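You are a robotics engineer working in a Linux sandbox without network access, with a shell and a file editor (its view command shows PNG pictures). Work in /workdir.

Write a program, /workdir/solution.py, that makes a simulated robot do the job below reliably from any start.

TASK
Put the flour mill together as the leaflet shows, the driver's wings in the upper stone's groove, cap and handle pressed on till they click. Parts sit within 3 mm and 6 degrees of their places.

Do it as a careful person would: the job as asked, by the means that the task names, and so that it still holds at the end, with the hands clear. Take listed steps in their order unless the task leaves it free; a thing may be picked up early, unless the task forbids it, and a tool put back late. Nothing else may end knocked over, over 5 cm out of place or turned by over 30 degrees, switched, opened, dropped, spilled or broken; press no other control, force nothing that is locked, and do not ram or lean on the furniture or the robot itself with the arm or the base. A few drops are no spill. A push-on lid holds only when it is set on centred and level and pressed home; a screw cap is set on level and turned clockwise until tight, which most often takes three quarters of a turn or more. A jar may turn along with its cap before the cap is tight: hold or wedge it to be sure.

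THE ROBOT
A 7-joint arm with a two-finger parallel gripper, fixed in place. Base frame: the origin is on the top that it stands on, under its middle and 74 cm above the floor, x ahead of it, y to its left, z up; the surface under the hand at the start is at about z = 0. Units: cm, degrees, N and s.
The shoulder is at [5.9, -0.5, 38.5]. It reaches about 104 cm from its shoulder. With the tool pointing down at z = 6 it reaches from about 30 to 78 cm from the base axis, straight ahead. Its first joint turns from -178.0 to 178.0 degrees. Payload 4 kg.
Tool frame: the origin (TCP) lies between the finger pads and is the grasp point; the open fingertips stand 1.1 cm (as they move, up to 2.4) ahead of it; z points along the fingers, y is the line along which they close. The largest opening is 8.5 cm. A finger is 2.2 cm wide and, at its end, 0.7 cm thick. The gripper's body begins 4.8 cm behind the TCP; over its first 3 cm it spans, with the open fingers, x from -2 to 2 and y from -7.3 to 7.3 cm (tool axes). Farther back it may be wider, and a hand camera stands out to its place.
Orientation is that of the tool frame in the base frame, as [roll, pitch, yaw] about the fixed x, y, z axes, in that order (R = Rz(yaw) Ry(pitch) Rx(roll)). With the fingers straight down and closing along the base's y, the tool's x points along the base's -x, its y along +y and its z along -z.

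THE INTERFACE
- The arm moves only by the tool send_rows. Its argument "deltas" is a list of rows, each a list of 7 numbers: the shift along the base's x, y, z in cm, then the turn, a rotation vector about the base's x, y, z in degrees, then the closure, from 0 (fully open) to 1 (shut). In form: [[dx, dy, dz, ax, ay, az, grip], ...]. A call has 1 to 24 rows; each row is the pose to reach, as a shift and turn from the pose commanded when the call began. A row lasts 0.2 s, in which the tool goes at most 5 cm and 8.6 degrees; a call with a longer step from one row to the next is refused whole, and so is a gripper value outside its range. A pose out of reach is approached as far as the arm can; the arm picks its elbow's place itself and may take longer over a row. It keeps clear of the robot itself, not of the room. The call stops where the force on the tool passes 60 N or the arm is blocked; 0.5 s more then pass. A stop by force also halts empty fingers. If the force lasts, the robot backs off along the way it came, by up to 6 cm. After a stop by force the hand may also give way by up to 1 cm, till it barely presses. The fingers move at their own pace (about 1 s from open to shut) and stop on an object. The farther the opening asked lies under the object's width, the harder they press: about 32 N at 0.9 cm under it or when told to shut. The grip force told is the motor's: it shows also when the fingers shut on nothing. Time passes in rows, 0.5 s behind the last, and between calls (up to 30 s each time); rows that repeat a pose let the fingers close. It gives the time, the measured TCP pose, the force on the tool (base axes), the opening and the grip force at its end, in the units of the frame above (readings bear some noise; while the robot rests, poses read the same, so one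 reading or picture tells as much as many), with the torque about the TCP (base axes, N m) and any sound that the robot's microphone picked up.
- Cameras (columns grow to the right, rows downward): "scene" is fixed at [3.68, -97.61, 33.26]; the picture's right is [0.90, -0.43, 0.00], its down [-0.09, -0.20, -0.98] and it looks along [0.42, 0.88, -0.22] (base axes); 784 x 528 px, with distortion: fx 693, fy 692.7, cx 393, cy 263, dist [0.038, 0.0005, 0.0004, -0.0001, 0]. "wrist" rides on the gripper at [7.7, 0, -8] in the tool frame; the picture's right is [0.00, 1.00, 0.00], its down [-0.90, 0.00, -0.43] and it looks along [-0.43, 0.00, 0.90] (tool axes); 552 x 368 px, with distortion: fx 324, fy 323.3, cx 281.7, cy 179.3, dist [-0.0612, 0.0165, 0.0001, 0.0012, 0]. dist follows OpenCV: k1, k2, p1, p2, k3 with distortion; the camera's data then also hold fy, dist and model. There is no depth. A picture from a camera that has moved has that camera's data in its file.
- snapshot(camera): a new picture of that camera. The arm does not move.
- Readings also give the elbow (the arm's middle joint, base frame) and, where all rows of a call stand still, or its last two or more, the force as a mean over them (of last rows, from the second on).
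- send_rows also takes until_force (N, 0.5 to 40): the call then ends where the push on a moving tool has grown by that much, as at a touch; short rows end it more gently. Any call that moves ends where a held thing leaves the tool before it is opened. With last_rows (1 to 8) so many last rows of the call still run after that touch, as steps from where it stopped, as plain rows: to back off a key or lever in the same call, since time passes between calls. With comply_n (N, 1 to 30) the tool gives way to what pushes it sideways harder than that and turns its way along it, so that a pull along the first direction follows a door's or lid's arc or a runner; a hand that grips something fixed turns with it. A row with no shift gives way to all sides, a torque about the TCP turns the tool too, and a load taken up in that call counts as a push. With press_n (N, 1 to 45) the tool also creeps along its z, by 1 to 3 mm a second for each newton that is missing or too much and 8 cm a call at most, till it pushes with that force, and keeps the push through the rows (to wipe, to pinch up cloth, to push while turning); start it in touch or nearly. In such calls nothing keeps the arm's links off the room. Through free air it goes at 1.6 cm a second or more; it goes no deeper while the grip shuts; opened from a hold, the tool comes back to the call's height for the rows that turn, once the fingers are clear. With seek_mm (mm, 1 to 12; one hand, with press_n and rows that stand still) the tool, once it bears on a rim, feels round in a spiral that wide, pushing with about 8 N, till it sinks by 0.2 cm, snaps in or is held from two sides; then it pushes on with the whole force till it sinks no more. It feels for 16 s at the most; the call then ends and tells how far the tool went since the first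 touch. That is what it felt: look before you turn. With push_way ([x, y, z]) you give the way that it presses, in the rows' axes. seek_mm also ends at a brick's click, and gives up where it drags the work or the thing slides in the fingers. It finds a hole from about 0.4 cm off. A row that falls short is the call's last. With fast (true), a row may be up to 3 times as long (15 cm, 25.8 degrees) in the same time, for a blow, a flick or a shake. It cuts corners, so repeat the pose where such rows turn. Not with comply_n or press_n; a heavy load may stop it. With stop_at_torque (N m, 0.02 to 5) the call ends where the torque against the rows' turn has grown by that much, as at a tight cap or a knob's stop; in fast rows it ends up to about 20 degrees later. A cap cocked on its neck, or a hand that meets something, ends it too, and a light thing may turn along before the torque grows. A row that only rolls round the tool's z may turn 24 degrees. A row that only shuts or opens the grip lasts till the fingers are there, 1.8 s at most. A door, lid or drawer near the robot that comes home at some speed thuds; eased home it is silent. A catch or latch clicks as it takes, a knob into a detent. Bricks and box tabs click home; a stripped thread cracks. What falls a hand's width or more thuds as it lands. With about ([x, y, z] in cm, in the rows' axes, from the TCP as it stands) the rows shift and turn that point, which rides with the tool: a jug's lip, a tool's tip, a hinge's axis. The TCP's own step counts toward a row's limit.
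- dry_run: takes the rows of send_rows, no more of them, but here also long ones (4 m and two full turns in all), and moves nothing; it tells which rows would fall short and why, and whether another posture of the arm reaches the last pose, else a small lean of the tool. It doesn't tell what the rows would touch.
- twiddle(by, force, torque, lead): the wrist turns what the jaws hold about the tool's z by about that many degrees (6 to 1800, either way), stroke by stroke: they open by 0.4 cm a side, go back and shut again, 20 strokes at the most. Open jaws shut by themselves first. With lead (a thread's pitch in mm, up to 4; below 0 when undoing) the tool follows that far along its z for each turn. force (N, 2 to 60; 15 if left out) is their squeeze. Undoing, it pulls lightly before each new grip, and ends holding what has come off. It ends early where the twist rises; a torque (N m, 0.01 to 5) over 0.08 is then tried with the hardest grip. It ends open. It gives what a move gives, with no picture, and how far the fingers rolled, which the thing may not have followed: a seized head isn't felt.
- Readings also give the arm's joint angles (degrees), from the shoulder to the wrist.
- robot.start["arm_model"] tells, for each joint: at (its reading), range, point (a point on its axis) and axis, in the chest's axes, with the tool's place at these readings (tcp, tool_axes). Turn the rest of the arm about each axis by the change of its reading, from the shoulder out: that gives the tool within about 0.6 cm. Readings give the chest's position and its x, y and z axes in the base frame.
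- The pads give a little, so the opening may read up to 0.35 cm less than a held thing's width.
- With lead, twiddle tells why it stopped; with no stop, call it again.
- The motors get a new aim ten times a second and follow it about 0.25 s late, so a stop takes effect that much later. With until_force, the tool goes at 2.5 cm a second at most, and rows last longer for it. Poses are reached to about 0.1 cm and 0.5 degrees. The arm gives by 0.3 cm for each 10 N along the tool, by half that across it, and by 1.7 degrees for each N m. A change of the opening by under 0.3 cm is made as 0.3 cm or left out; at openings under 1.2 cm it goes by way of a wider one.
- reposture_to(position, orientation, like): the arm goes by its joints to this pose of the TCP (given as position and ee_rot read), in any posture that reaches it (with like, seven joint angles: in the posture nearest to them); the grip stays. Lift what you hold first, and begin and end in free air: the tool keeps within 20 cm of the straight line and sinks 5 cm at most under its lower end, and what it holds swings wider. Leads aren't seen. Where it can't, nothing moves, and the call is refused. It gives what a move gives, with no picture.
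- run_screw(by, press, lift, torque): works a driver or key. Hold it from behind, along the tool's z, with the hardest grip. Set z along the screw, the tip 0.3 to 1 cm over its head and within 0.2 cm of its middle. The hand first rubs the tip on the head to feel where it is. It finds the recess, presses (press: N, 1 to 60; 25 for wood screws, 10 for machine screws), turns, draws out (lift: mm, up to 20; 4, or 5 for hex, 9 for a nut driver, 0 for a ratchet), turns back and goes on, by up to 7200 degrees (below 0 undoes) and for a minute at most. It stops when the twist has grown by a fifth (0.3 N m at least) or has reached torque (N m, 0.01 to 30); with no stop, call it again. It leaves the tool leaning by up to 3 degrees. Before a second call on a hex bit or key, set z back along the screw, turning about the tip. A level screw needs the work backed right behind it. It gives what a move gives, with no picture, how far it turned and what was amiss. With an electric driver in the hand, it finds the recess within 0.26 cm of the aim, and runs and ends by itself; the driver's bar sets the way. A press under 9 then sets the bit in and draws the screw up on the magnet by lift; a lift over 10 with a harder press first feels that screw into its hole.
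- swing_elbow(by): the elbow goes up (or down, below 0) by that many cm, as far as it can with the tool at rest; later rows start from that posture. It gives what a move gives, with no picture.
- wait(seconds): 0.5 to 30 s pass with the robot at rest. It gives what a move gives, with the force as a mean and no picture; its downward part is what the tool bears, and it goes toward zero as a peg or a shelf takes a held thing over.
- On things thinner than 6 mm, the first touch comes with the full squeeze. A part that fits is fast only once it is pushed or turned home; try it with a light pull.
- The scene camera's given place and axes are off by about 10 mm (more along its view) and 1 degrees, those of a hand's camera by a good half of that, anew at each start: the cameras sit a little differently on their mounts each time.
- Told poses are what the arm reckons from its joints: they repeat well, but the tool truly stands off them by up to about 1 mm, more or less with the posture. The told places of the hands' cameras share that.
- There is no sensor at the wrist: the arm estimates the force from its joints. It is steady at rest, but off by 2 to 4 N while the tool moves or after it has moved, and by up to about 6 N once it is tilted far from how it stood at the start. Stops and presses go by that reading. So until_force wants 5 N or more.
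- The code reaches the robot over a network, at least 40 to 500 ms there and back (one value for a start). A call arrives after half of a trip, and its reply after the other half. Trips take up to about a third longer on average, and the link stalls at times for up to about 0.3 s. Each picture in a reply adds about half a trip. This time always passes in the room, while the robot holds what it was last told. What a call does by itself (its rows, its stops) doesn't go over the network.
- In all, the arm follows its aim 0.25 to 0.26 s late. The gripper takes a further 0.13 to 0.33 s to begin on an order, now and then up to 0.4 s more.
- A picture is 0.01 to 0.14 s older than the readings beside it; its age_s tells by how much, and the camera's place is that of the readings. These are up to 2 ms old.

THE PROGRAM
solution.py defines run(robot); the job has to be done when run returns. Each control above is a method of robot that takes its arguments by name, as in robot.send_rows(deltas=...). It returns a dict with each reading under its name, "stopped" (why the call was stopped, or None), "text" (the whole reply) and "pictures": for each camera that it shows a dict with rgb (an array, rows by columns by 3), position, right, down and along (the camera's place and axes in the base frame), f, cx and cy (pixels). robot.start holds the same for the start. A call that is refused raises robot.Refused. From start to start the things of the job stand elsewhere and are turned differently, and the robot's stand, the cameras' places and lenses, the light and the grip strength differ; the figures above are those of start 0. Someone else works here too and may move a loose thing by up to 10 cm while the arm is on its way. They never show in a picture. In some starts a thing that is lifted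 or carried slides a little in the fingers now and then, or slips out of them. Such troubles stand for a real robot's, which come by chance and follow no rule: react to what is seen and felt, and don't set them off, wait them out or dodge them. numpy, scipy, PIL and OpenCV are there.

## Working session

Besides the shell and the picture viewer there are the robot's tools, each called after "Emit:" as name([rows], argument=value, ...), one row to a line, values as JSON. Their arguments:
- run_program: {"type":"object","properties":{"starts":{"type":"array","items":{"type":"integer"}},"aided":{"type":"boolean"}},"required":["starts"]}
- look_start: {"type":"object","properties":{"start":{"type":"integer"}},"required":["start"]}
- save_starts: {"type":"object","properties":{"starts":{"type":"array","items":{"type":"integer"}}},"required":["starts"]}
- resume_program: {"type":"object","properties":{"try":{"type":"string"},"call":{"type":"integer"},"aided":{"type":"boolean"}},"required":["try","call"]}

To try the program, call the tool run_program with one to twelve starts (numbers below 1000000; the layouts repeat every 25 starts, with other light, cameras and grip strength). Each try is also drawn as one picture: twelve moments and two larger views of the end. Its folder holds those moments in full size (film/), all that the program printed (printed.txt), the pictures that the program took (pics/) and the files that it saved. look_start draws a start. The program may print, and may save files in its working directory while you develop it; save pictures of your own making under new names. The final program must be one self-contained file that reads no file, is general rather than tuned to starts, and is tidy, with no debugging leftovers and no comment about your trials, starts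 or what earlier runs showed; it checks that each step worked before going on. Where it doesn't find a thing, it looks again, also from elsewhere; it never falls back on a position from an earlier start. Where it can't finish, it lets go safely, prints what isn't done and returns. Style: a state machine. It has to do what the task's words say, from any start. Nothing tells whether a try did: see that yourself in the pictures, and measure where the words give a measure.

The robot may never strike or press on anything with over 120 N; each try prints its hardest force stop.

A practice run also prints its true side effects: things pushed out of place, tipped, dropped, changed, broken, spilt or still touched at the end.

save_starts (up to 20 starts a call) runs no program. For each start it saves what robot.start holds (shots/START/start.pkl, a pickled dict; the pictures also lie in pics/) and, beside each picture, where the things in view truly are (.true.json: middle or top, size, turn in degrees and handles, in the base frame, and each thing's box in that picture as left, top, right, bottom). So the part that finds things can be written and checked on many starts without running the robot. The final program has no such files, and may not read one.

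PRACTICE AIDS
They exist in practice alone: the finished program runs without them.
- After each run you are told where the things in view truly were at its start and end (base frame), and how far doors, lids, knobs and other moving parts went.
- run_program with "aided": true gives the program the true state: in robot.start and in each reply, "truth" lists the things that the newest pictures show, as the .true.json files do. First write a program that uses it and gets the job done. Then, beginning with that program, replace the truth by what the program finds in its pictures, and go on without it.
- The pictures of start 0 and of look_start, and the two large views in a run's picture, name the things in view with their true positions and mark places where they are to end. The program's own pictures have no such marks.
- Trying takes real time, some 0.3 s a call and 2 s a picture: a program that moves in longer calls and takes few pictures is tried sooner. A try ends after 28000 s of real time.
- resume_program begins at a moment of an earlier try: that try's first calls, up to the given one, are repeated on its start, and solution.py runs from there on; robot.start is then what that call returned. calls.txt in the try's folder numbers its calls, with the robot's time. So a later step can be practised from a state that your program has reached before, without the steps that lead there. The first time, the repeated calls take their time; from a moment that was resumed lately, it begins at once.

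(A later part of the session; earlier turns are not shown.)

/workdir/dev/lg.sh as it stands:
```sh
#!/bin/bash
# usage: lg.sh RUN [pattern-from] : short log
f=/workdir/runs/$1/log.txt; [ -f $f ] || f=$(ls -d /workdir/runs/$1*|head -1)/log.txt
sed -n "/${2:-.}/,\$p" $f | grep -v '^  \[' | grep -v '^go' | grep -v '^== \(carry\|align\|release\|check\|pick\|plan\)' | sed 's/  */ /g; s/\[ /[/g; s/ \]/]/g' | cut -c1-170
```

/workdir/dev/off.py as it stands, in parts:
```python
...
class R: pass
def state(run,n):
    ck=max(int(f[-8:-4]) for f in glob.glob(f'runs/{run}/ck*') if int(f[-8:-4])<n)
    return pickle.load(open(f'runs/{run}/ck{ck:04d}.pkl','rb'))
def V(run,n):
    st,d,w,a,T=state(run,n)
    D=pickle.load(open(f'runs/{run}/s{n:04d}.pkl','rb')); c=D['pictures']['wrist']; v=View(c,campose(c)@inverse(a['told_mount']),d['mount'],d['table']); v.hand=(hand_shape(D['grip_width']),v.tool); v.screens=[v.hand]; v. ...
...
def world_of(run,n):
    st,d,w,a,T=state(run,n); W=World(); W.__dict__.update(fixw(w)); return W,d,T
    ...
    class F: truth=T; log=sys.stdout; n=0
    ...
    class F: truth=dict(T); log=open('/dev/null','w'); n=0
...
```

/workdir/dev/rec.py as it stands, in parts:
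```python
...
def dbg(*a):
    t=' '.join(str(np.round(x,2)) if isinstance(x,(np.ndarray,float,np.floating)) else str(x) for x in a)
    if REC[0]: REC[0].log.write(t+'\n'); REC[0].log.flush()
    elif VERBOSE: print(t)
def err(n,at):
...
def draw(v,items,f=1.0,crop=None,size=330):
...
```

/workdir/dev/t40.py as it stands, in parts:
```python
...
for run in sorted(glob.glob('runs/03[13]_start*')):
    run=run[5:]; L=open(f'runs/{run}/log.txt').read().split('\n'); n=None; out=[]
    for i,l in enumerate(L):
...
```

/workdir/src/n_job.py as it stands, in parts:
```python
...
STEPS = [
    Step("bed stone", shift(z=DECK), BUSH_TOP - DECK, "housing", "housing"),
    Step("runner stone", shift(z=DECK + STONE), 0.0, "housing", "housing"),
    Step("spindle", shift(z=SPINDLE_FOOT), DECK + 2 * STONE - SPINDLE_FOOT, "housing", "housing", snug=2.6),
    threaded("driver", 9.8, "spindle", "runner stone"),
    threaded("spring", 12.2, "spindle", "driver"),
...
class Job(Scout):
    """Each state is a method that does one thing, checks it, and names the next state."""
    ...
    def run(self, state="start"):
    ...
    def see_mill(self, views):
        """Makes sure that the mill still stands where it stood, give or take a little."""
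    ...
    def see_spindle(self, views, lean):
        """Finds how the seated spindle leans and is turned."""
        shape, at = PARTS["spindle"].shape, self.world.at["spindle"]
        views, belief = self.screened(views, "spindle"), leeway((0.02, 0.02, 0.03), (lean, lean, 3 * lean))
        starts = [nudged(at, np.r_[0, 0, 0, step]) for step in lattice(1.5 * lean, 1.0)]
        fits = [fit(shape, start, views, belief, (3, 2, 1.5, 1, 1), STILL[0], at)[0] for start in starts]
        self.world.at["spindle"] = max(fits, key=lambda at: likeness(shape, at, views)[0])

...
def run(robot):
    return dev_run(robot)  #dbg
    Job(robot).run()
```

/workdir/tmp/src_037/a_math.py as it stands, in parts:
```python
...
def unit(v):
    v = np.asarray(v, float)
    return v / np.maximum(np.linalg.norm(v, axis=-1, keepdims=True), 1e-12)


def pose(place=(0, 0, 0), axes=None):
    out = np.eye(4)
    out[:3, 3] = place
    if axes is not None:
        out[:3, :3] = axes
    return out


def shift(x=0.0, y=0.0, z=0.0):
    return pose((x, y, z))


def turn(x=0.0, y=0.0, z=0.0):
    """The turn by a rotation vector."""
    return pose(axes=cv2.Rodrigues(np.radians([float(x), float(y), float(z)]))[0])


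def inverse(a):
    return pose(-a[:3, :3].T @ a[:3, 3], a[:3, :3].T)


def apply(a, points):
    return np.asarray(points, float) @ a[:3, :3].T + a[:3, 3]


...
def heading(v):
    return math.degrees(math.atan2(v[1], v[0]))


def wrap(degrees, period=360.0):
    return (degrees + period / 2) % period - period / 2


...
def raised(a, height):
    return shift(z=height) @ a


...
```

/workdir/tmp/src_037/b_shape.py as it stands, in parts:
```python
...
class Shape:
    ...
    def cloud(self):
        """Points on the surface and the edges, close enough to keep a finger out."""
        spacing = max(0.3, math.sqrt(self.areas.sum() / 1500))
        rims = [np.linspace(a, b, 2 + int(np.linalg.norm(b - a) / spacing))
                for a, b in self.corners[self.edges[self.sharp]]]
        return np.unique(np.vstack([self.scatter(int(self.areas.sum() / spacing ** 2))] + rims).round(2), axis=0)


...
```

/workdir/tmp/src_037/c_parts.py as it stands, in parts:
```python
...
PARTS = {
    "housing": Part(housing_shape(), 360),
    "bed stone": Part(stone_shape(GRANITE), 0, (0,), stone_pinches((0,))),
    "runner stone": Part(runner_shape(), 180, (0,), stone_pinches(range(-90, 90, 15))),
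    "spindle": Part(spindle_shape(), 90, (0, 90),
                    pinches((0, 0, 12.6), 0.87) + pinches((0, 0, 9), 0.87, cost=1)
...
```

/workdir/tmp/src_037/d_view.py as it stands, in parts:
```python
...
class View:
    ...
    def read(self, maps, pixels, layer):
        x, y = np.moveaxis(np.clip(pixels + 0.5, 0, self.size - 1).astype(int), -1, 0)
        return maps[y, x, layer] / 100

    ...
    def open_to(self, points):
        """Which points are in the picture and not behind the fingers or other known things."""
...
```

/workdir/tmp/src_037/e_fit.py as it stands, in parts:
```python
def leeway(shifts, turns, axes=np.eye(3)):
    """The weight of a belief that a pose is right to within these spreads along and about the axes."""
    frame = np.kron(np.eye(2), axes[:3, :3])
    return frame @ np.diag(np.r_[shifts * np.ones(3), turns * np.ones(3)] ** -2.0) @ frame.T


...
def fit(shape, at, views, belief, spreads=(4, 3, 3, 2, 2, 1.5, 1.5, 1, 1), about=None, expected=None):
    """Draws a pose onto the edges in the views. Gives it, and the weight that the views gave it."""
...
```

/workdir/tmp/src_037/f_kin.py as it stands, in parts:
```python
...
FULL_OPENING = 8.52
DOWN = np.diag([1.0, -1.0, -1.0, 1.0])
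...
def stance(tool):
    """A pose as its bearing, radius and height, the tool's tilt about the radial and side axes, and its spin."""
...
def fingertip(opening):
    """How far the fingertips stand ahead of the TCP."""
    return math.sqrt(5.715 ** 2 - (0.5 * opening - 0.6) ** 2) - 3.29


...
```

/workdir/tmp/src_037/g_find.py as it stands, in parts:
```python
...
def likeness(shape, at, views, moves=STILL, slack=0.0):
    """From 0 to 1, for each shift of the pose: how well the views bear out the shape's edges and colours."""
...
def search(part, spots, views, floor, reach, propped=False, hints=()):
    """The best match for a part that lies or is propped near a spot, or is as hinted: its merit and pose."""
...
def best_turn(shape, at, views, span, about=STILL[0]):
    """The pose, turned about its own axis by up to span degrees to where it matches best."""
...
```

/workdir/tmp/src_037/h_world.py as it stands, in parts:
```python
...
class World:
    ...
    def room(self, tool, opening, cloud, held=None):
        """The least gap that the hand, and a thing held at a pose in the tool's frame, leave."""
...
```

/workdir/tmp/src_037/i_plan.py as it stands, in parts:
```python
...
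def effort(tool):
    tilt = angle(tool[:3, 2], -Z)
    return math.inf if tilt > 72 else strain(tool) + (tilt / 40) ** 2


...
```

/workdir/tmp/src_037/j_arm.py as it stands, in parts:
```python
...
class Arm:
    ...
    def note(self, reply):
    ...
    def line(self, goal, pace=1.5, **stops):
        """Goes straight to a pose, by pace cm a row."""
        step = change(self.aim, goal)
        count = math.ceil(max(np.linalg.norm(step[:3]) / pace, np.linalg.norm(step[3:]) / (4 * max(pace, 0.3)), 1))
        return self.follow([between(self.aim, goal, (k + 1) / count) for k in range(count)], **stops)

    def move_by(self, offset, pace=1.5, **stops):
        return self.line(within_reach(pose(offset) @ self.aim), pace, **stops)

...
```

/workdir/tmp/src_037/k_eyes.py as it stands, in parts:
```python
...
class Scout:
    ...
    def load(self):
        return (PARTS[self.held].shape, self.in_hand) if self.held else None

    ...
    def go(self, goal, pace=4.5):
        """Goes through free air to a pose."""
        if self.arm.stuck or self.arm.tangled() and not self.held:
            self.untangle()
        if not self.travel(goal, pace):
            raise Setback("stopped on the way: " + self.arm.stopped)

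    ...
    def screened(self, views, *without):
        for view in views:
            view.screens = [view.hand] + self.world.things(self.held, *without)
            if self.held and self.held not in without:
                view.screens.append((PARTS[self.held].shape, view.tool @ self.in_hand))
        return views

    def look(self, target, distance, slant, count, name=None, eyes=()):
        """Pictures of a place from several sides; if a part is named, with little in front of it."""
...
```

```bash
cd /workdir && cat src/j_arm.py; sed -n 1,75p src/f_kin.py
```

```text
# ----------------------------------------------------------------------------
# The arm
# ----------------------------------------------------------------------------

def camera_pose(picture):
    return pose(picture["position"], Rotation.from_matrix(
        np.c_[picture["right"], picture["down"], picture["along"]]).as_matrix())


class Arm:
    """Moves the robot. It keeps the latest readings, and the aim: the pose last commanded."""

    def __init__(self, robot):
        self.robot = robot
        self.clicks, self.stuck = 0, False
        self.note(robot.start)
        self.aim = self.tool
        self.closure = 0.0
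        self.told_mount = inverse(self.tool) @ camera_pose(robot.start["pictures"]["wrist"])

    def note(self, reply):
        self.tool = pose(reply["position"], Rotation.from_euler("xyz", reply["ee_rot"], degrees=True).as_matrix())
        self.opening = reply["grip_width"]
        self.force = np.array(reply["contact_force"], float)
        self.joints = reply["joint angles"]
        self.elbow = np.array(reply["elbow"], float)
        self.stopped = reply.get("stopped")
        self.clicks += any(line.startswith("heard") and ("snap" in line or "click" in line)
                           for line in reply.get("text", "").splitlines())

    def stance(self):
        now = stance(self.aim)
        now[5] += 360 * round((self.joints[6] - now[5]) / 360)
        return now

    def follow(self, poses, **stops):
        """Goes through the poses, a row each. False if something stopped it."""
        rows = []
        for before, after in zip([self.aim] + poses, poses):
            step = change(before, after)
            count = math.ceil(max(np.linalg.norm(step[:3]) / 4.8, np.linalg.norm(step[3:]) / 8.2, 1))
            rows += [between(before, after, (k + 1) / count) for k in range(count)]
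        for first in range(0, len(rows), 24):
            origin, batch = self.aim, rows[first:first + 24]
            self.note(self.robot.send_rows(deltas=[[*map(float, change(origin, row)), self.closure] for row in batch],
                                           **stops))
            self.aim = batch[-1]
            if self.stopped and "on the row's line" in self.stopped:
                passed = [between(a, b, k / 8) for a, b in zip([origin] + batch, batch) for k in range(9)]
                self.aim = min(passed, key=lambda aim: apart(aim, self.tool))
            elif self.stopped or "press_n" in stops or "comply_n" in stops:
                self.aim = self.tool
            elif apart(self.aim, self.tool) > 2.0:
                self.aim, self.stopped, self.stuck = self.tool, "it fell short", True
            if self.stopped:
                return False
        return True

    def line(self, goal, pace=1.5, **stops):
        """Goes straight to a pose, by pace cm a row."""
        step = change(self.aim, goal)
        count = math.ceil(max(np.linalg.norm(step[:3]) / pace, np.linalg.norm(step[3:]) / (4 * max(pace, 0.3)), 1))
        return self.follow([between(self.aim, goal, (k + 1) / count) for k in range(count)], **stops)

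    def move_by(self, offset, pace=1.5, **stops):
        return self.line(within_reach(pose(offset) @ self.aim), pace, **stops)

    def lift_elbow(self, anyway):
        """The elbow drifts aside as the arm moves about; this brings it back on top."""
        sunk = (elbow_for(self.aim) - self.elbow)[2]
        if sunk > 1.5 or anyway:
            with suppress(self.robot.Refused):
                self.note(self.robot.swing_elbow(by=float(max(sunk, 0) + 0.6)))

    def tangled(self):
        """Whether the joints have drifted far from the posture that the plans reckon with."""
        return self.joints[5] < 0 or abs(self.joints[4]) > 150 or abs(self.joints[0] - stance(self.aim)[0]) > 80

    def reposture(self, goal):
        """Goes to a pose by the joints, into the posture that the plans reckon with."""
        angles = Rotation.from_matrix(goal[:3, :3]).as_euler("xyz", degrees=True)
        self.note(self.robot.reposture_to(position=goal[:3, 3].tolist(), orientation=angles.tolist(),
                                          like=joints_for(goal).tolist()))
        self.aim, self.stuck = self.tool, False

    def open_to(self, opening):
        self.closure = float(np.clip(1 - opening / FULL_OPENING, 0, 1))
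        self.follow([self.aim] * 3)

    def picture(self):
        """A picture from the hand, at rest in free air, where the aim can be set right by the readings."""
        self.note(self.robot.wait(seconds=0.5))
        picture = self.robot.snapshot(camera="wrist")["pictures"]["wrist"]
        self.tool = camera_pose(picture) @ inverse(self.told_mount)
        self.aim = between(self.aim, self.tool, 0.5 if apart(self.aim, self.tool) < 0.3 else 1.0)
        return picture


# ----------------------------------------------------------------------------
# The arm's reach and the hand's bulk
# ----------------------------------------------------------------------------

SHOULDER_AT = np.array([6.0, 0.0, 38.48])
UPPER_ARM, FOREARM, WRIST_TO_TCP = 42.08, 31.44, 30.95
FARTHEST, NEAREST = 73.0, 25.2
FULL_OPENING = 8.52
DOWN = np.diag([1.0, -1.0, -1.0, 1.0])


def joints_for(tool):
    """The joint angles with the elbow up, or None out of reach."""
    wrist = tool[:3, 3] - WRIST_TO_TCP * tool[:3, 2] - SHOULDER_AT
    span = math.sqrt(wrist @ wrist)
    if not NEAREST - 0.3 < span < FARTHEST + 0.2:
        return None
    elbow = math.acos((span ** 2 - UPPER_ARM ** 2 - FOREARM ** 2) / (2 * UPPER_ARM * FOREARM))
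    lean = (math.atan2(math.hypot(wrist[0], wrist[1]), wrist[2])
            - math.atan2(FOREARM * math.sin(elbow), UPPER_ARM + FOREARM * math.cos(elbow)))
    base = heading(wrist)
    m = (turn(y=-math.degrees(lean + elbow)) @ turn(z=-base) @ tool)[:3, :3] * (-1, -1, 1)
    return np.array([base, math.degrees(lean), 0.0, math.degrees(elbow), -heading(m[:, 2]),
                     angle(m[:, 2], Z), -heading((-m[2, 0], m[2, 1]))])


def elbow_for(tool):
    q = joints_for(tool)
    return SHOULDER_AT if q is None else SHOULDER_AT + apply(turn(z=q[0]) @ turn(y=q[1]), Z * UPPER_ARM)


def passable(tool):
    q = joints_for(tool)
    return q is not None and abs(q[0]) < 88 and abs(q[4]) < 125 and 5 < q[5] < 118


def strain(tool):
    """How near the pose is to the arm's limits: 0 at ease, infinite beyond them."""
    q = joints_for(tool)
    if q is None or abs(q[0]) > 82 or abs(q[4]) > 115 or not 10 < q[5] < 114 or abs(q[6]) > 168:
        return math.inf
    over = ((abs(q[0]) - 60) / 20, (28 - q[3]) / 15, (q[3] - 135) / 10, (abs(q[4]) - 70) / 40, (26 - q[5]) / 9,
            (q[5] - 102) / 12, (abs(q[6]) - 125) / 35)
    return sum(max(v, 0) ** 2 for v in over)


def stance(tool):
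    """A pose as its bearing, radius and height, the tool's tilt about the radial and side axes, and its spin."""
    arm = tool[:3, 3] - SHOULDER_AT
    local = turn(z=-heading(arm)) @ tool
    tilt = swing(-Z, local[:3, 2])
    return np.r_[heading(arm), math.hypot(*arm[:2]), tool[2, 3], rotvec(tilt)[:2],
                 heading((inverse(tilt) @ local)[:3, 0])]


def from_stance(s):
    return shift(*SHOULDER_AT[:2]) @ turn(z=s[0]) @ shift(s[1], 0, s[2]) @ turn(s[3], s[4]) @ turn(z=s[5]) @ DOWN


def within_reach(tool):
    """The pose, leant about the TCP just as far as the wrist needs to get there."""
    arm = tool[:3, 3] - SHOULDER_AT
    span = np.linalg.norm(arm - WRIST_TO_TCP * tool[:3, 2])
    allowed = min(max(span, NEAREST), FARTHEST)
    if allowed == span:
        return tool
    far = np.linalg.norm(arm)
    wanted = math.acos(np.clip((far ** 2 + WRIST_TO_TCP ** 2 - allowed ** 2) / (2 * far * WRIST_TO_TCP), -1, 1))
    by = unit(np.cross(tool[:3, 2], arm)) * (angle(tool[:3, 2], arm) - math.degrees(wanted))
    return nudged(tool, np.r_[0, 0, 0, by])


def fingertip(opening):
```

```bash
cd /workdir && cat > dev/t56.py <<'E'
# runner and hoop as seen at the last hoop check
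exec(open('dev/off.py').read()); exec(open('src/n_job.py').read())
np.set_printoptions(precision=2,suppress=True,sign='+',floatmode='fixed')
ims=[]
for d in sorted(sum([glob.glob(f'runs/{r}_start*') for r in sys.argv[1:]],[])):
    L=open(d+'/log.txt').read().split('\n'); run=d[5:]
    idx=[i for i,l in enumerate(L) if l=='== check hoop']
    if not idx: continue
    for i in (idx if run[:3]>='037' else idx[-1:]):
        ns=[]
        for j in range(i+1,len(L)):
            if L[j].startswith('check '): break
            if L[j].endswith('snap'): ns.append(int(L[j].split(']')[0].strip(' [')))
        try: W,dd,T=world_of(run,ns[-1]+1)
        except Exception as e: continue
        J=Job.__new__(Job); J.world=W; J.step=STEPS[5]; J.parking=False; J.turned=dd['turned']; J.held=None
        views=J.screened([V(run,k) for k in ns[:3]],'runner stone'); sh=PARTS['runner stone'].shape
        at=fit(sh,W.at['runner stone'],views,leeway((0.3,0.3,0.02),(0.1,0.1,3)))[0]
        H=inverse(W.at['housing']); T=views[-1].truth; s=''
        if T:
            h={**state(run,ns[-1]+1)[4],**T}['flour mill housing']; Rm=turn(z=h['yaw'])[:2,:2]
            tl=lambda k:Rm.T@(np.array(T[k]['centre'][:2])-h['centre'][:2])+(0,-1.25) if k in T else np.full(2,np.nan)
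            s=f"true run {tl('runner stone')} hoop {tl('wooden hoop')}"
        print(run.ljust(12),ns[-1],'run',apply(H@at,sh.middle)[:2],f"{wrap(heading((H@at)[:3,0]),180):+.1f} {likeness(sh,at,views)[0]:.2f}",'hoop',apply(H@W.at['hoop'],(0,0,2.7))[:2],s)
        if len(ims)<12: ims+= [draw(v,[(sh,at)],crop=0,size=330) for v in views[:3]]
cv2.imwrite('tmp/m.png',np.vstack([np.hstack(ims[i:i+3]) for i in range(0,min(len(ims),9),3)]))
E
python dev/t56.py 031 036 037 038 033 2>&1 | tail -50
```

```text
031_start0   423 run [-0.05 -0.16] +1.4 0.59 hoop [+0.02 -0.11] true run [-0.04 -0.19] hoop [+0.02 -0.11]
031_start1   438 run [+0.15 +0.10] +0.8 0.60 hoop [+0.12 +0.02] true run [+0.09 +0.11] hoop [+0.09 +0.11]
031_start11  425 run [+0.06 -0.01] +0.6 0.60 hoop [+0.05 -0.01] true run [+0.00 +0.02] hoop [+0.00 +0.02]
031_start12  452 run [+0.33 +0.18] +1.2 0.59 hoop [+0.23 +0.06] true run [+0.37 +0.18] hoop [+0.24 +0.03]
031_start2   411 run [+0.20 +0.09] +0.2 0.61 hoop [+0.14 +0.01] true run [+0.16 +0.09] hoop [+0.09 +0.02]
031_start3   463 run [+0.07 +0.04] -0.2 0.63 hoop [+0.02 -0.01] true run [+0.00 +0.02] hoop [+0.00 +0.02]
031_start4   506 run [-0.06 -0.04] +0.1 0.59 hoop [-0.08 -0.07] true run [+0.01 -0.05] hoop [+0.01 -0.05]
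031_start5   418 run [-0.27 -0.01] +0.2 0.61 hoop [-0.18 -0.05] true run [-0.24 +0.03] hoop [-0.17 -0.04]
031_start6   496 run [-0.19 +0.19] +0.4 0.62 hoop [-0.14 +0.07] true run [-0.21 +0.23] hoop [-0.21 +0.09]
031_start8   429 run [-0.02 +0.04] -0.2 0.60 hoop [-0.03 -0.05] true run [-0.03 -0.05] hoop [-0.10 -0.11]
031_start9   461 run [+0.05 -0.01] +1.3 0.58 hoop [+0.03 -0.04] true run [-0.01 -0.05] hoop [-0.01 -0.05]
033_start13  418 run [+0.04 +0.09] -1.0 0.60 hoop [+0.04 +0.00] 
033_start14  493 run [+0.20 -0.02] +1.2 0.63 hoop [+0.10 -0.05] 
033_start15  445 run [-0.02 +0.08] -0.5 0.60 hoop [-0.01 +0.01] 
033_start17  438 run [+0.13 -0.18] -0.2 0.59 hoop [+0.06 -0.13] 
033_start18  395 run [+0.04 -0.02] +0.2 0.59 hoop [+0.03 -0.05] 
033_start20  435 run [+0.13 -0.19] -0.0 0.53 hoop [+0.04 -0.15] 
033_start21  415 run [+0.38 +0.15] +1.4 0.58 hoop [+0.26 +0.08] 
033_start22  507 run [-0.31 -0.06] +0.3 0.59 hoop [-0.18 -0.04] 
033_start23  414 run [-0.17 +0.18] +1.6 0.62 hoop [-0.09 +0.06] 
036_start1   412 run [+0.08 +0.21] +1.8 0.59 hoop [+0.07 +0.07] true run [+0.08 +0.25] hoop [+0.09 +0.11]
036_start13  414 run [+0.06 -0.07] +0.3 0.55 hoop [+0.07 -0.04] true run [+0.04 -0.12] hoop [+0.04 -0.12]
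036_start16  412 run [-0.00 -0.03] +0.4 0.59 hoop [+0.02 -0.02] true run [+0.01 -0.05] hoop [+0.01 -0.05]
036_start18  873 run [+0.20 +0.30] -1.5 0.36 hoop [+0.16 +0.30] true run [+0.20 +0.35] hoop [+0.04 +0.47]
036_start24  576 run [-0.06 -0.06] +0.3 0.58 hoop [-0.05 -0.02] true run [-0.10 -0.15] hoop [-0.10 -0.05]
036_start32  453 run [+0.01 +0.17] -0.3 0.58 hoop [-0.03 +0.07] true run [+0.04 +0.17] hoop [-0.02 +0.10]
036_start39  521 run [+0.13 -0.14] +0.7 0.54 hoop [+0.03 -0.13] true run [+0.11 -0.19] hoop [-0.03 -0.19]
036_start44  410 run [-0.01 -0.04] +0.5 0.55 hoop [-0.01 -0.06] true run [+0.02 -0.12] hoop [+0.02 -0.12]
036_start48  433 run [-0.15 -0.15] -0.9 0.59 hoop [-0.10 -0.11] true run [-0.07 -0.19] hoop [-0.00 -0.12]
036_start50  470 run [+0.15 +0.19] +0.4 0.61 hoop [+0.15 +0.07] true run [+0.15 +0.05] hoop [+0.09 -0.03]
036_start58  489 run [-0.08 +0.12] +0.1 0.56 hoop [-0.06 -0.00] true run [-0.17 +0.10] hoop [-0.10 +0.03]
037_start18  441 run [+0.00 +0.03] -2.2 0.23 hoop [+0.99 +0.21] true run [+0.86 +0.23] hoop [+1.20 +0.35]
037_start18  458 run [+0.09 -0.13] -0.1 0.26 hoop [+0.96 +0.18] true run [+0.86 +0.23] hoop [+1.14 +0.27]
037_start18  474 run [+0.17 -0.09] -0.6 0.29 hoop [+0.93 +0.24] true run [+0.72 +0.21] hoop [+0.94 +0.17]
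037_start18  489 run [+0.40 +0.16] -2.0 0.41 hoop [+0.27 +0.06] true run [+0.44 +0.17] hoop [+0.32 +0.01]
037_start18  524 run [+0.42 +0.07] -2.2 0.39 hoop [+0.28 -0.00] true run [+0.52 +0.11] hoop [+0.32 +0.01]
038_start18  524 run [+0.44 +0.08] -2.1 0.38 hoop [+0.28 -0.02] true run [+0.52 +0.11] hoop [+0.32 +0.01]
038_start18  548 run [+0.44 +0.07] -2.0 0.39 hoop [+0.30 -0.03] true run [+0.46 +0.03] hoop [+0.26 -0.07]
038_start18  573 run [+0.43 +0.07] -2.4 0.41 hoop [+0.27 -0.02] true run [+0.46 +0.03] hoop [+0.26 -0.07]
038_start18  598 run [+0.35 +0.11] -1.6 0.43 hoop [+0.18 +0.01] true run [+0.38 +0.09] hoop [+0.20 -0.15]
```

```bash
cd /workdir && sed -n 75,126p src/f_kin.py; sed -n '/^def best_turn/,/^$/p' src/g_find.py; cat > dev/x_push.py <<'E'
def experiment(job,state):
    W,arm=job.world,job.arm
    def report():
        centre=apply(W.at['housing'],(0,0,13))
        views=job.look(centre,22,38,3,'hoop'); job.see_mill(views)
        out={}
        for n in('hoop','runner stone'):
            sh=PARTS[n].shape; vs=job.screened(views,n); at=W.at[n]
            if n!='hoop': at=best_turn(sh,at,vs,20)
            W.at[n]=at=fit(sh,at,vs,leeway((0.3,0.3,0.05),(0.5,0.5,3)))[0]
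            l=inverse(W.at['housing'])@at; out[n]=apply(l,sh.middle)*(1,1,0)
            dbg('REPORT',n,out[n],wrap(heading(l[:3,0]),180),likeness(sh,at,vs),err(n,at))
        job.see_spindle(views,1.0)
        return out
    def push(way,start,stop,z=8.6):
        # way: unit vector in housing frame from which the fingers come
        H=W.at['housing']; cloud=W.cloud('hoop')
        opts=[H@turn(z=heading(way))@shift(5.85+1.1,0,z)@turn(y=lean)@turn(z=side)@DOWN@shift(z=-fingertip(0)) for lean in(0,10,20) for side in(0,180)]
        tool=min(opts,key=lambda t:effort(t)+10*max(1-W.room(t,0,cloud),0)); w=H[:3,:3]@way
        dbg('PUSH',way,stance(tool),W.room(tool,0,cloud))
        arm.open_to(0); job.go(raised(pose(w*(start+0.8))@tool,5)); arm.line(pose(w*(start+0.8))@tool,0.8)
        for r in np.arange(start,stop-0.01,-0.08):
            arm.line(pose(w*r)@tool,0.1); arm.note(arm.robot.wait(seconds=0.5))
            dbg('  STEP',r,(arm.tool-tool)[:3,3]@w,arm.force@w,arm.force)
            if arm.force@w>14: break
        arm.move_by(w*1.5,0.5); arm.move_by(Z*6); arm.open_to(FULL_OPENING)
    o=report()
    way=unit(o['runner stone']); push(way,o['hoop']@way+0.4,-0.1); o=report()
    way=unit(o['runner stone']); push(way,o['hoop']@way+0.4,-0.3); o=report()
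    push(-Y,0.5,-0.6); o=report()
    push(Y,0.7,-0.2); o=report()
    push(-X,0.5,-0.6); o=report()
E
dev/build.sh 7 "('037_start18',513)" dev/x_push.py
```

```text
def fingertip(opening):
    """How far the fingertips stand ahead of the TCP."""
    return math.sqrt(5.715 ** 2 - (0.5 * opening - 0.6) ** 2) - 3.29


@lru_cache(256)
def finger_boxes(opening):
    """The moving part of the hand, as (low, high) corners in the tool's frame."""
    inner, tip = opening / 2, fingertip(opening)
    one = np.array([[(-1.1, inner, tip - 1.3), (1.1, inner + 0.75, tip)],
                    [(-1.1, inner, tip - 3.75), (1.1, inner + 1.3, tip - 1.3)],
                    [(-1.9, inner, tip - 5.5), (1.9, inner + 3.1, tip - 3.75)],
                    [(-1.95, inner * 0.6, -6.5), (1.95, min(inner + 2.6, 5.5), max(tip - 5.5, -4.8))],
                    [(-1.25, inner, -5.9), (1.25, min(inner + 4.2, 7.4), max(tip - 5.5, -4.8))]])
    other = one.copy()
    other[:, :, 1] = -one[:, ::-1, 1]
    return np.r_[one, other]


BODY_BOXES = np.array([[(-1.15, -3.8, -7.0), (1.15, 3.8, -4.85)],
                       [(-1.25, -7.4, -9.5), (1.25, 7.4, -5.85)],
                       [(-2.0, -4.5, -9.5), (2.0, 4.5, -6.2)],
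                       [(-3.8, -4.3, -26.0), (3.8, 4.3, -7.0)],
                       [(3.5, -1.7, -12.0), (10.2, 1.7, -6.0)],
                       [(-5.9, -2.2, -11.5), (-3.0, 2.2, -6.0)],
                       [(3.0, -5.0, -17.0), (8.6, 5.0, -10.8)],
                       [(-5.5, -6.0, -36.5), (5.5, 6.0, -22.0)]])
BOX_CORNERS = np.array([(i, j, k) for i in (0, 1) for j in (0, 1) for k in (0, 1)])


def corners_of(boxes):
    return np.where(BOX_CORNERS, boxes[:, None, 1], boxes[:, None, 0]).reshape(-1, 3)


def cloud_gap(frame, boxes, cloud, most=3.0):
    """How near boxes that ride with a frame come to a cloud of points; below zero where they take one in."""
    local = (cloud - frame[:3, 3]) @ frame[:3, :3]
    for axis in (2, 0, 1):
        along = local[:, axis]
        local = local[(along > boxes[:, 0, axis].min() - most) & (along < boxes[:, 1, axis].max() + most)]
    x, y, z = (np.maximum(boxes[:, 0, axis, None] - along, along - boxes[:, 1, axis, None])
               for axis, along in enumerate(local.T))
    inside = np.maximum(np.maximum(x, y), z).min(initial=most)
    if inside <= 0:
        return inside
    return math.sqrt((np.maximum(x, 0) ** 2 + np.maximum(y, 0) ** 2 + np.maximum(z, 0) ** 2).min(initial=most ** 2))


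def hand_shape(opening):
    boxes = finger_boxes(opening)
    parts = [box(*b.T, IRON) for b in boxes[[0, 1, 2, 5, 6, 7]] + np.array([[-0.06], [0.06]])]
    return sum(parts[1:], parts[0])
def best_turn(shape, at, views, span, about=STILL[0]):
    """The pose, turned about its own axis by up to span degrees to where it matches best."""
    def match(yaw):
        turned = nudged(at, np.r_[0, 0, 0, at[:3, 2] * yaw], apply(at, about))
        score = groove_darkness(turned, views) if shape.stuff[0] == SANDSTONE else likeness(shape, turned, views)[0]
        return score - 0.015 * abs(yaw) / span, turned

lint done
```

Emit:
resume_program(try="037_start18", call=513, aided=true)

```text
start 18: the program ran to its end; ended at 1843 s after 229 calls; force stops 0; side effects: none; picture: runs/039_start18/film.png
truly, at the start (base frame, cm): flour mill housing middle [53.4, 10.2, 3.5], turned 127.0 degrees; bed stone middle [75.0, 0.2, 2.1], turned 140.0 degrees; runner stone middle [85.5, -11.5, 2.1], turned -77.0 degrees; wooden hoop middle [75.2, -24.7, 3.7], turned 22.0 degrees; flour drawer middle [69.2, -10.7, 2.9], turned -55.0 degrees; spindle middle [23.0, 25.1, 8.8], turned 135.0 degrees; winged driver middle [52.2, 31.3, 2.2], turned 138.0 degrees; short spring middle [47.7, 39.8, 1.6], turned -74.0 degrees; hopper middle [32.7, 21.1, 3.3], turned -39.0 degrees; bearing bar middle [43.9, 29.8, 1.9], turned -33.0 degrees; mill crank middle [29.1, 36.5, 2.5], turned -25.0 degrees; crank handle middle [39.2, 38.5, 3.3], turned 135.0 degrees; spindle cap middle [42.5, 44.1, 1.0], turned 46.0 degrees; flour mill leaflet middle [35.6, -11.1, 13.3], turned 135.0 degrees; millstone board middle [74.8, -10.8, 0.5], turned 140.0 degrees; hopper board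 middle [35.0, 28.6, 1.9], turned 135.0 degrees
truly, at the end (base frame, cm): flour mill housing middle [53.4, 10.2, 3.5], turned 127.0 degrees; bed stone middle [52.4, 9.5, 7.3], turned 40.0 degrees; runner stone middle [52.0, 9.8, 9.5], turned 137.0 degrees; wooden hoop middle [52.2, 9.7, 8.9], turned 110.0 degrees; flour drawer middle [69.2, -10.7, 2.9], turned -55.0 degrees; spindle middle [52.4, 9.5, 11.8], turned 138.0 degrees; winged driver middle [52.4, 9.5, 11.0], turned 138.0 degrees; short spring middle [52.4, 9.5, 13.8], turned 27.0 degrees; hopper middle [32.7, 21.1, 3.3], turned -39.0 degrees; bearing bar middle [43.9, 29.8, 1.9], turned -33.0 degrees; mill crank middle [29.1, 36.5, 2.5], turned -25.0 degrees; crank handle middle [39.2, 38.5, 3.3], turned 135.0 degrees; spindle cap middle [42.5, 44.1, 1.0], turned 46.0 degrees; flour mill leaflet middle [35.6, -11.1, 13.3], turned 135.0 degrees; hopper board middle [35.0, 28.6, 1.9], turned 135.0 degrees; millstone board middle [74.8, -10.8, 0.5], turned 140.0 degrees
```

```bash
cd /workdir && dev/lg.sh 039_start18 | grep -v '^spindle'
```

```text
mill [0.43] at [53.56 10.23 3.5] yaw 126.8 tilt 0.0 ERR [0.16 0.03 -0.] y-0.2 t0
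REPORT hoop [0.28 0.03 0.] 15.04 [0.39] at [52.37 9.69 8.96] yaw 141.8 tilt 0.1 ERR [0.17 -0.01 0.06] y0.0 t0
REPORT runner stone [0.44 0.09 0.] 10.25 [0.6] at [52.22 9.79 9.61] yaw -43.0 tilt 0.2 ERR [0.22 -0.01 0.11] y-1.0 t0
PUSH [0.98 0.19 0.] [19.82 43.38 10.84 -17.68 -9.36 117.86] 0.49
 STEP 0.68 0.73 2.31 [-1.3 2. 2.2]
 STEP 0.6 0.64 2.11 [-1.4 1.6 2.4]
 STEP 0.52 0.49 1.36 [-1.3 0.6 1.9]
 STEP 0.44 0.49 1.35 [-1.1 0.8 2.]
 STEP 0.36 0.34 1.5 [-1.3 0.8 0.4]
 STEP 0.28 0.27 1.85 [-1.5 1.1 0.5]
 STEP 0.2 0.27 1.85 [-1.5 1.1 0.6]
 STEP 0.12 0.17 2.83 [-2.1 1.9 0.4]
 STEP 0.04 0.16 4.21 [-3.6 2.3 1.]
 STEP -0.04 0.15 4.89 [-3.7 3.2 0.7]
mill [0.44] at [53.69 10.25 3.5] yaw 126.8 tilt 0.0 ERR [0.29 0.05 -0.] y-0.2 t0
REPORT hoop [0.29 0.06 0.] 14.84 [0.39] at [52.46 9.69 8.93] yaw 141.6 tilt 0.2 ERR [0.26 -0.01 0.03] y0.0 t0
REPORT runner stone [0.45 0.15 0.] 10.71 [0.58] at [52.3 9.77 9.55] yaw -42.5 tilt 0.2 ERR [0.3 -0.03 0.05] y-0.5 t0
PUSH [0.95 0.31 0.] [19.09 42.67 10.84 -16.2 -11.75 125.92] 0.45
 STEP 0.7 0.69 2.83 [-2.9 0.8 1.2]
 STEP 0.62 0.57 2.12 [-2.1 0.7 1.6]
 STEP 0.54 0.45 2.42 [-2.6 0.5 1.]
 STEP 0.46 0.39 2.7 [-2.6 1. 1.1]
 STEP 0.38 0.39 2.7 [-2.6 1. 1.2]
 STEP 0.3 0.22 2.66 [-2.2 1.5 0.8]
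 STEP 0.22 0.19 4.92 [-4.6 2. 0.9]
 STEP 0.14 0.17 5.91 [-4.9 3.3 0.9]
 STEP 0.06 0.13 6.37 [-5.4 3.4 1.8]
 STEP -0.02 0.08 6.73 [-5.7 3.6 1.7]
 STEP -0.1 0.05 7.04 [-6. 3.7 1.8]
 STEP -0.18 0.05 9.31 [-7.8 5.1 2.2]
 STEP -0.26 0.04 10.88 [-9.5 5.4 2.7]
mill [0.47] at [53.66 10.28 3.49] yaw 127.0 tilt 0.0 ERR [0.26 0.08 -0.01] y-0.0 t0
REPORT hoop [0.18 0.02 0.] 14.6 [0.38] at [52.54 9.65 8.86] yaw 141.6 tilt 0.2 ERR [0.14 0.05 -0.04] y0.0 t0
REPORT runner stone [0.35 0.11 0.] 10.18 [0.6] at [52.36 9.73 9.47] yaw -42.9 tilt 0.3 ERR [0.16 0.03 -0.03] y0.1 t0
PUSH [-0. -1. -0.] [15.03 54.74 10.85 -7.47 18.53 21.93] 1.03
 STEP 0.5 0.49 -0.08 [-1.3 1.6 1.5]
 STEP 0.42 0.34 0.96 [-0.3 2. 1.2]
 STEP 0.34 0.27 1.34 [0.1 2.1 1.1]
 STEP 0.26 0.2 0.42 [-0.9 1.9 1.4]
 STEP 0.18 0.12 0.72 [-0.6 2. 1.3]
 STEP 0.1 0.07 -0.2 [-1.6 1.8 1.2]
 STEP 0.02 -0.0 -0.27 [-2. 2.2 1.6]
 STEP -0.06 -0.14 -0.5 [-1.9 1.7 1.]
 STEP -0.14 -0.15 -0.56 [-1.9 1.6 1.2]
 STEP -0.22 -0.17 2.28 [0.9 2.6 1.5]
 STEP -0.3 -0.17 2.28 [0.9 2.6 1.4]
 STEP -0.38 -0.21 3.18 [1.2 3.7 1.4]
 STEP -0.46 -0.35 3.42 [1.2 4.1 1.1]
 STEP -0.54 -0.35 3.5 [1.3 4.1 1.2]
mill [0.43] at [53.67 10.26 3.49] yaw 126.9 tilt 0.0 ERR [0.27 0.06 -0.01] y-0.1 t0
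REPORT hoop [0.19 0.15 0.] 14.5 [0.39] at [52.44 9.57 8.88] yaw 141.4 tilt 0.2 ERR [0.14 0.07 -0.02] y0.0 t0
REPORT runner stone [0.36 0.22 0.] 10.07 [0.59] at [52.28 9.66 9.49] yaw -43.1 tilt 0.3 ERR [0.18 0.06 -0.01] y-0.1 t0
PUSH [0. 1. 0.] [7.12 41.09 10.95 4.96 -8.7 -150.24] 0.66
 STEP 0.7 0.72 0.82 [-2. 1.3 0.5]
 STEP 0.62 0.73 0.46 [-1.7 1.5 0.6]
 STEP 0.54 0.62 1.08 [-2.4 1.4 -0.5]
 STEP 0.46 0.51 1.0 [-2. 1. 0.1]
 STEP 0.38 0.46 1.34 [-2.5 1.1 -0.1]
 STEP 0.3 0.39 2.28 [-3. 0.2 0.4]
 STEP 0.22 0.23 1.26 [-2.7 1.5 1.5]
 STEP 0.14 0.23 1.34 [-2.8 1.5 1.5]
 STEP 0.06 0.21 4.14 [-4.8 -0.5 2.6]
 STEP -0.02 0.21 4.6 [-5.3 -0.6 2.8]
 STEP -0.1 0.2 5.4 [-5.4 -1.8 3.3]
 STEP -0.18 0.15 6.1 [-6.5 -1.5 3.4]
mill [0.43] at [53.6 10.23 3.49] yaw 126.8 tilt 0.0 ERR [0.2 0.03 -0.01] y-0.2 t0
REPORT hoop [0.18 0.06 0.] 14.45 [0.4] at [52.44 9.59 8.89] yaw 141.2 tilt 0.2 ERR [0.14 0.09 -0.01] y0.0 t0
REPORT runner stone [0.35 0.12 0.] 10.37 [0.6] at [52.28 9.69 9.52] yaw -42.8 tilt 0.3 ERR [0.18 -0.01 0.02] y-0.8 t0
PUSH [-1. -0. -0.] [4.02 51.13 10.95 8.41 5.4 -57.22] 0.98
 STEP 0.5 0.56 -2.12 [-1. 1.9 1.8]
 STEP 0.42 0.45 -2.12 [-1. 1.9 1.8]
 STEP 0.34 0.36 -2.46 [-1.7 1.8 1.9]
 STEP 0.26 0.31 -2.36 [-1.8 1.6 1.6]
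 STEP 0.18 0.22 -2.0 [-1.6 1.3 1.5]
 STEP 0.1 0.16 -1.24 [-1. 0.8 1.5]
 STEP 0.02 0.06 -0.7 [-0.9 0.2 1.4]
 STEP -0.06 -0.06 -1.28 [-0.4 1.3 1.3]
 STEP -0.14 -0.06 -1.12 [-0.4 1.1 1.5]
 STEP -0.22 -0.15 1.12 [0.4 -1.1 0.7]
 STEP -0.3 -0.16 1.94 [1.1 -1.6 0.7]
 STEP -0.38 -0.16 1.94 [1.1 -1.6 0.8]
 STEP -0.46 -0.3 2.32 [1.6 -1.7 0.4]
 STEP -0.54 -0.34 2.56 [2. -1.7 1.2]
mill [0.43] at [53.59 10.29 3.49] yaw 126.8 tilt 0.0 ERR [0.19 0.09 -0.01] y-0.2 t0
REPORT hoop [0.37 0.08 0.] 14.5 [0.41] at [52.31 9.78 8.91] yaw 141.3 tilt 0.2 ERR [0.11 0.08 0.01] y0.0 t0
REPORT runner stone [0.53 0.15 0.] 10.2 [0.6] at [52.15 9.87 9.53] yaw -43.0 tilt 0.3 ERR [0.15 0.07 0.03] y-0.0 t0
```

```bash
cd /workdir && python dev/t56.py 031 036 033 2>&1 > tmp/t56.txt; cat > dev/t57.py <<'E'
exec(open('dev/off.py').read()); import re
res={l.split()[0]:l for l in open('tmp/t56.txt')}
for run,l in res.items():
    L=open(f'runs/{run}/log.txt').read().split('\n'); n=int(l.split()[1]); W,dd,T=world_of(run,n+1); H=inverse(W.at['housing'])
    i0=L.index('== rock hoop'); hs=[]; P=[]
    for i in range(i0,len(L)):
        if L[i].startswith('== locate'): break
        if L[i].startswith('  rock'):
            hs.append(L[i].split()[1]); P.append(apply(H,eval(re.search(r'p=(\[.*?\])',L[i-1]).group(1))))
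    rel=[x for x in L[:i0] if x.startswith('  descend')][-1].split()[2]
    r=np.array([float(x) for x in re.search(r'run \[(.*?)\]',l).group(1).split()]); d=unit((P[0]-P[1])*(1,1,0))[:2]
    print(run[2:].replace('start',''),f'dir {heading(d):+4.0f} run {r[0]:+.2f} {r[1]:+.2f} along {r@d:+.2f} across {d[0]*r[1]-d[1]*r[0]:+.2f} rel {rel} |',' '.join(hs[:14]))
E
python dev/t57.py
```

```text
1_0 dir  +29 run -0.05 -0.16 along -0.12 across -0.12 rel 4.2 | 3.7 3.37 3.01 2.68 2.33 1.98 1.69 1.31 0.88 0.52 0.17 -0.03 -0.1 -0.13
1_1 dir  +30 run +0.15 +0.10 along +0.18 across +0.01 rel 2.93 | 2.52 2.22 1.93 1.59 1.25 0.9 0.57 0.24 0.02 -0.13 -0.06 -0.12
1_11 dir  +15 run +0.06 -0.01 along +0.06 across -0.03 rel 4.03 | 3.55 3.31 2.98 2.66 2.28 1.99 1.59 1.3 0.97 0.6 0.12 -0.05 -0.06 -0.06
1_12 dir  +15 run +0.33 +0.18 along +0.36 across +0.09 rel 4.77 | 3.62 3.14 2.39 2.09 1.4 1.13 0.39 0.02 -0.02 -0.32 -0.11 -0.36
1_2 dir -165 run +0.20 +0.09 along -0.22 across -0.04 rel 3.75 | 3.49 3.04 2.54 2.04 1.5 0.92 0.47 0.12 -0.21 -0.09 -0.13 -0.09
1_3 dir  -17 run +0.07 +0.04 along +0.06 across +0.06 rel 2.14 | 1.59 1.13 0.62 0.18 -0.02 -0.08 -0.01 -0.04
1_4 dir +105 run -0.06 -0.04 along -0.02 across +0.07 rel 2.44 | 1.87 1.29 0.7 0.18 -0.1 -0.09 -0.1 -0.1
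1_5 dir  -15 run -0.27 -0.01 along -0.26 across -0.08 rel 3.83 | 3.62 3.09 2.74 2.37 1.99 1.55 1.22 0.68 0.26 0.04 -0.24 -0.13 -0.19 -0.12
1_6 dir +120 run -0.19 +0.19 along +0.26 across +0.07 rel 4.54 | 3.91 3.59 3.28 2.98 2.57 2.28 1.93 1.65 1.27 0.95 0.59 0.19 0.08 -0.22
1_8 dir +105 run -0.02 +0.04 along +0.04 across +0.01 rel 2.13 | 1.53 1.08 0.64 0.12 -0.13 -0.12 -0.13 -0.12
1_9 dir  -14 run +0.05 -0.01 along +0.05 across +0.00 rel 2.2 | 1.6 1.11 0.49 -0.03 -0.12 -0.11 -0.12
3_13 dir  +59 run +0.04 +0.09 along +0.10 across +0.01 rel 3.26 | 2.73 2.31 1.86 1.37 0.82 0.35 -0.06 -0.11 -0.11 -0.13
3_14 dir  -30 run +0.20 -0.02 along +0.18 across +0.08 rel 3.64 | 3.16 2.77 2.1 1.69 1.06 0.66 0.14 -0.06 -0.1 -0.07 -0.11
3_15 dir  +15 run -0.02 +0.08 along +0.00 across +0.08 rel 3.43 | 2.85 2.39 1.93 1.45 0.89 0.45 0.1 -0.18 -0.07 -0.15 -0.07
3_17 dir  -60 run +0.13 -0.18 along +0.22 across +0.02 rel 3.97 | 3.43 3.02 2.58 2.19 1.79 1.44 0.95 0.61 0.15 -0.18 -0.08 -0.14 -0.12
3_18 dir +121 run +0.04 -0.02 along -0.04 across -0.02 rel 2.17 | 1.66 1.22 0.81 0.35 -0.0 -0.1 -0.08 -0.09
3_20 dir  -60 run +0.13 -0.19 along +0.23 across +0.02 rel 3.92 | 3.39 3.24 2.81 2.55 2.1 1.79 1.34 1.15 0.75 0.47 0.08 -0.13 -0.1 -0.09
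3_21 dir  +14 run +0.38 +0.15 along +0.41 across +0.05 rel 3.93 | 3.46 3.22 2.84 2.54 2.22 1.83 1.41 1.08 0.7 0.42 0.11 -0.18 -0.07 -0.07
3_22 dir +122 run -0.31 -0.06 along +0.11 across +0.30 rel 4.47 | 3.47 2.97 2.62 2.2 1.87 1.47 1.2 0.92 0.53 0.27 -0.01 -0.07 -0.1 -0.13
3_23 dir +106 run -0.17 +0.18 along +0.22 across +0.11 rel 2.99 | 2.48 2.11 1.81 1.48 1.16 0.77 0.4 0.03 -0.07 -0.12 -0.1 -0.12
6_1 dir -104 run +0.08 +0.21 along -0.22 across +0.03 rel 3.24 | 2.94 2.41 1.99 1.47 1.04 0.51 -0.01 -0.09 -0.1 -0.08
6_13 dir  +16 run +0.06 -0.07 along +0.04 across -0.08 rel 2.12 | 1.36 0.75 0.15 -0.14 -0.11 -0.11 -0.13
6_16 dir   +1 run -0.00 -0.03 along -0.00 across -0.03 rel 2.1 | 1.48 0.94 0.44 -0.02 -0.13 -0.11 -0.12
6_18 dir  +14 run +0.20 +0.30 along +0.27 across +0.24 rel 4.5 | 3.54 3.06 2.3 2.81 1.86 0.97 0.52 -0.23 0.94 -0.7 0.99 -0.79 0.18 -0.77
6_24 dir  -59 run -0.06 -0.06 along +0.02 across -0.08 rel 3.74 | 3.22 2.84 2.24 1.79 1.16 0.8 0.18 -0.09 -0.07 -0.06 -0.08
6_32 dir +120 run +0.01 +0.17 along +0.14 across -0.09 rel 3.69 | 3.13 2.74 2.24 1.8 1.3 0.85 0.4 0.0 -0.12 -0.15 -0.09 -0.11
6_39 dir  -44 run +0.13 -0.14 along +0.19 across -0.01 rel 2.26 | 1.72 1.39 1.01 0.64 0.2 -0.19 -0.04 -0.1 -0.04
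6_44 dir -120 run -0.01 -0.04 along +0.04 across +0.01 rel 2.09 | 1.34 0.68 0.05 -0.11 -0.09 -0.08
6_48 dir  -15 run -0.15 -0.15 along -0.11 across -0.18 rel 3.96 | 3.66 3.24 2.77 2.27 1.74 1.24 0.68 0.13 -0.08 -0.12 -0.1 -0.06
6_50 dir  +30 run +0.15 +0.19 along +0.22 across +0.09 rel 3.98 | 3.52 3.34 3.01 2.8 2.46 2.22 1.99 1.79 1.49 1.21 0.91 0.6 0.09 -0.04
6_58 dir +106 run -0.08 +0.12 along +0.14 across +0.04 rel 4.26 | 3.74 3.31 2.93 2.44 2.09 1.6 1.22 0.84 0.46 -0.04 -0.14 -0.14 -0.12
```

```bash
cd /workdir && cat > dev/t58.py <<'E'
exec(open('dev/off.py').read()); import re
rows=[]
for d in sorted(glob.glob('runs/0[23]*_start*')):
    run=d[5:]
    if not os.path.exists(d+'/log.txt') or run[:3] in('037','038','039'): continue
    L=open(d+'/log.txt').read().split('\n')
    if '== rock hoop' not in L: continue
    i0=L.index('== rock hoop'); hs=[]; F=[]
    for i in range(i0,len(L)):
        if L[i].startswith('== check'): break
        if L[i].startswith('  rock'): hs.append(float(L[i].split()[1])); F.append(float(L[i].strip(']').split()[-1]))
    ns=[int(l.split(']')[0].strip(' [')) for l in L[i:i+40] if l.endswith('snap')][:3]
    if not ns: continue
    T={}
    for n in ns: T.update({t['name']:t for t in pickle.load(open(f'{d}/s{n:04d}.pkl','rb')).get('truth') or []})
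    if 'wooden hoop' not in T or 'runner stone' not in T: continue
    rel=[x for x in L[:i0] if x.startswith('  descend')]
    if not rel: continue
    h=np.array(hs); k=h>0.3; g=-np.diff(h[k]).mean() if k.sum()>1 else 0.7
    dy=(T['wooden hoop']['yaw']-T['runner stone']['yaw'])%180; db=(T['wooden hoop']['yaw']-T.get('bed stone',{'yaw':np.nan})['yaw'])%360
    rows.append((g,dy,db,run,rel[-1].split()[2],np.mean(np.array(F)[k]) if k.any() else 0))
for r in sorted(rows): print(f'gain {r[0]:.2f} F {r[5]:4.1f} rel {r[4]:5s} hoop-run {r[1]:4.0f} hoop-bed {r[2]:4.0f}',r[3])
g=np.array([r[0] for r in rows])
for c in(1,2):
    a=np.array([r[c] for r in rows]); ok=np.isfinite(a)
    print([(n,round(abs(((g-g.mean())[ok]*np.exp(1j*n*np.radians(a[ok]))).sum())/np.sqrt(ok.sum()*((g-g.mean())**2).sum()/2),2)) for n in(1,2,4,6,8,10,12,14,16,18,20,24,28,32,36,48)])
E
python dev/t58.py
```

```text
gain 0.27 F 16.2 rel 3.98  hoop-run   72 hoop-bed  133 036_start50
gain 0.28 F 14.6 rel 4.01  hoop-run  131 hoop-bed   44 029_start1
gain 0.30 F 14.9 rel 3.6   hoop-run   25 hoop-bed  342 028_start1
gain 0.32 F  8.9 rel 4.5   hoop-run  151 hoop-bed   66 036_start18
gain 0.33 F 13.2 rel 2.93  hoop-run   13 hoop-bed   79 031_start1
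gain 0.33 F 14.0 rel 4.03  hoop-run    3 hoop-bed  106 031_start11
gain 0.33 F 15.3 rel 4.54  hoop-run   36 hoop-bed    5 031_start6
gain 0.34 F 14.8 rel 2.15  hoop-run   37 hoop-bed  151 028_start5
gain 0.35 F 13.0 rel 4.2   hoop-run   57 hoop-bed   10 031_start0
gain 0.36 F 10.8 rel 2.26  hoop-run  120 hoop-bed   70 036_start39
gain 0.38 F 12.4 rel 2.85  hoop-run   29 hoop-bed  287 024_start7
gain 0.40 F 12.0 rel 2.27  hoop-run   65 hoop-bed  246 028_start0
gain 0.41 F 11.9 rel 4.26  hoop-run  123 hoop-bed  320 036_start58
gain 0.42 F 18.2 rel 3.83  hoop-run  106 hoop-bed   54 031_start5
gain 0.45 F  8.8 rel 2.13  hoop-run  118 hoop-bed    0 031_start8
gain 0.45 F 10.2 rel 3.69  hoop-run  128 hoop-bed   64 036_start32
gain 0.46 F 14.0 rel 3.11  hoop-run   24 hoop-bed  138 028_start10
gain 0.48 F  8.5 rel 3.74  hoop-run   99 hoop-bed  355 036_start24
gain 0.49 F 11.5 rel 2.14  hoop-run  108 hoop-bed  324 031_start3
gain 0.49 F 15.5 rel 3.24  hoop-run  102 hoop-bed  194 036_start1
gain 0.50 F 15.5 rel 3.96  hoop-run   17 hoop-bed   45 036_start48
gain 0.50 F 10.0 rel 3.5   hoop-run  133 hoop-bed  166 029_start9
gain 0.50 F 12.6 rel 3.75  hoop-run    8 hoop-bed   29 031_start2
gain 0.52 F 11.4 rel 2.1   hoop-run   58 hoop-bed   89 036_start16
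gain 0.54 F  8.2 rel 4.77  hoop-run   47 hoop-bed  286 031_start12
gain 0.55 F 12.7 rel 3.85  hoop-run   48 hoop-bed  352 028_start2
gain 0.56 F 10.7 rel 2.2   hoop-run    7 hoop-bed   55 031_start9
gain 0.57 F 14.8 rel 2.36  hoop-run  174 hoop-bed  123 029_start11
gain 0.59 F  8.4 rel 2.44  hoop-run  105 hoop-bed   31 031_start4
gain 0.60 F  7.2 rel 3.35  hoop-run  122 hoop-bed  283 029_start4
gain 0.61 F 10.2 rel 2.12  hoop-run  153 hoop-bed  325 036_start13
gain 0.66 F  9.2 rel 2.09  hoop-run   53 hoop-bed  308 036_start44
[(1, np.float64(0.15)), (2, np.float64(0.1)), (4, np.float64(0.08)), (6, np.float64(0.4)), (8, np.float64(0.36)), (10, np.float64(0.24)), (12, np.float64(0.26)), (14, np.float64(0.19)), (16, np.float64(0.07)), (18, np.float64(0.08)), (20, np.float64(0.32)), (24, np.float64(0.25)), (28, np.float64(0.18)), (32, np.float64(0.31)), (36, np.float64(0.13)), (48, np.float64(0.36))]
[(1, np.float64(0.32)), (2, np.float64(0.14)), (4, np.float64(0.26)), (6, np.float64(0.14)), (8, np.float64(0.14)), (10, np.float64(0.26)), (12, np.float64(0.37)), (14, np.float64(0.19)), (16, np.float64(0.45)), (18, np.float64(0.08)), (20, np.float64(0.33)), (24, np.float64(0.11)), (28, np.float64(0.17)), (32, np.float64(0.07)), (36, np.float64(0.07)), (48, np.float64(0.34))]
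```

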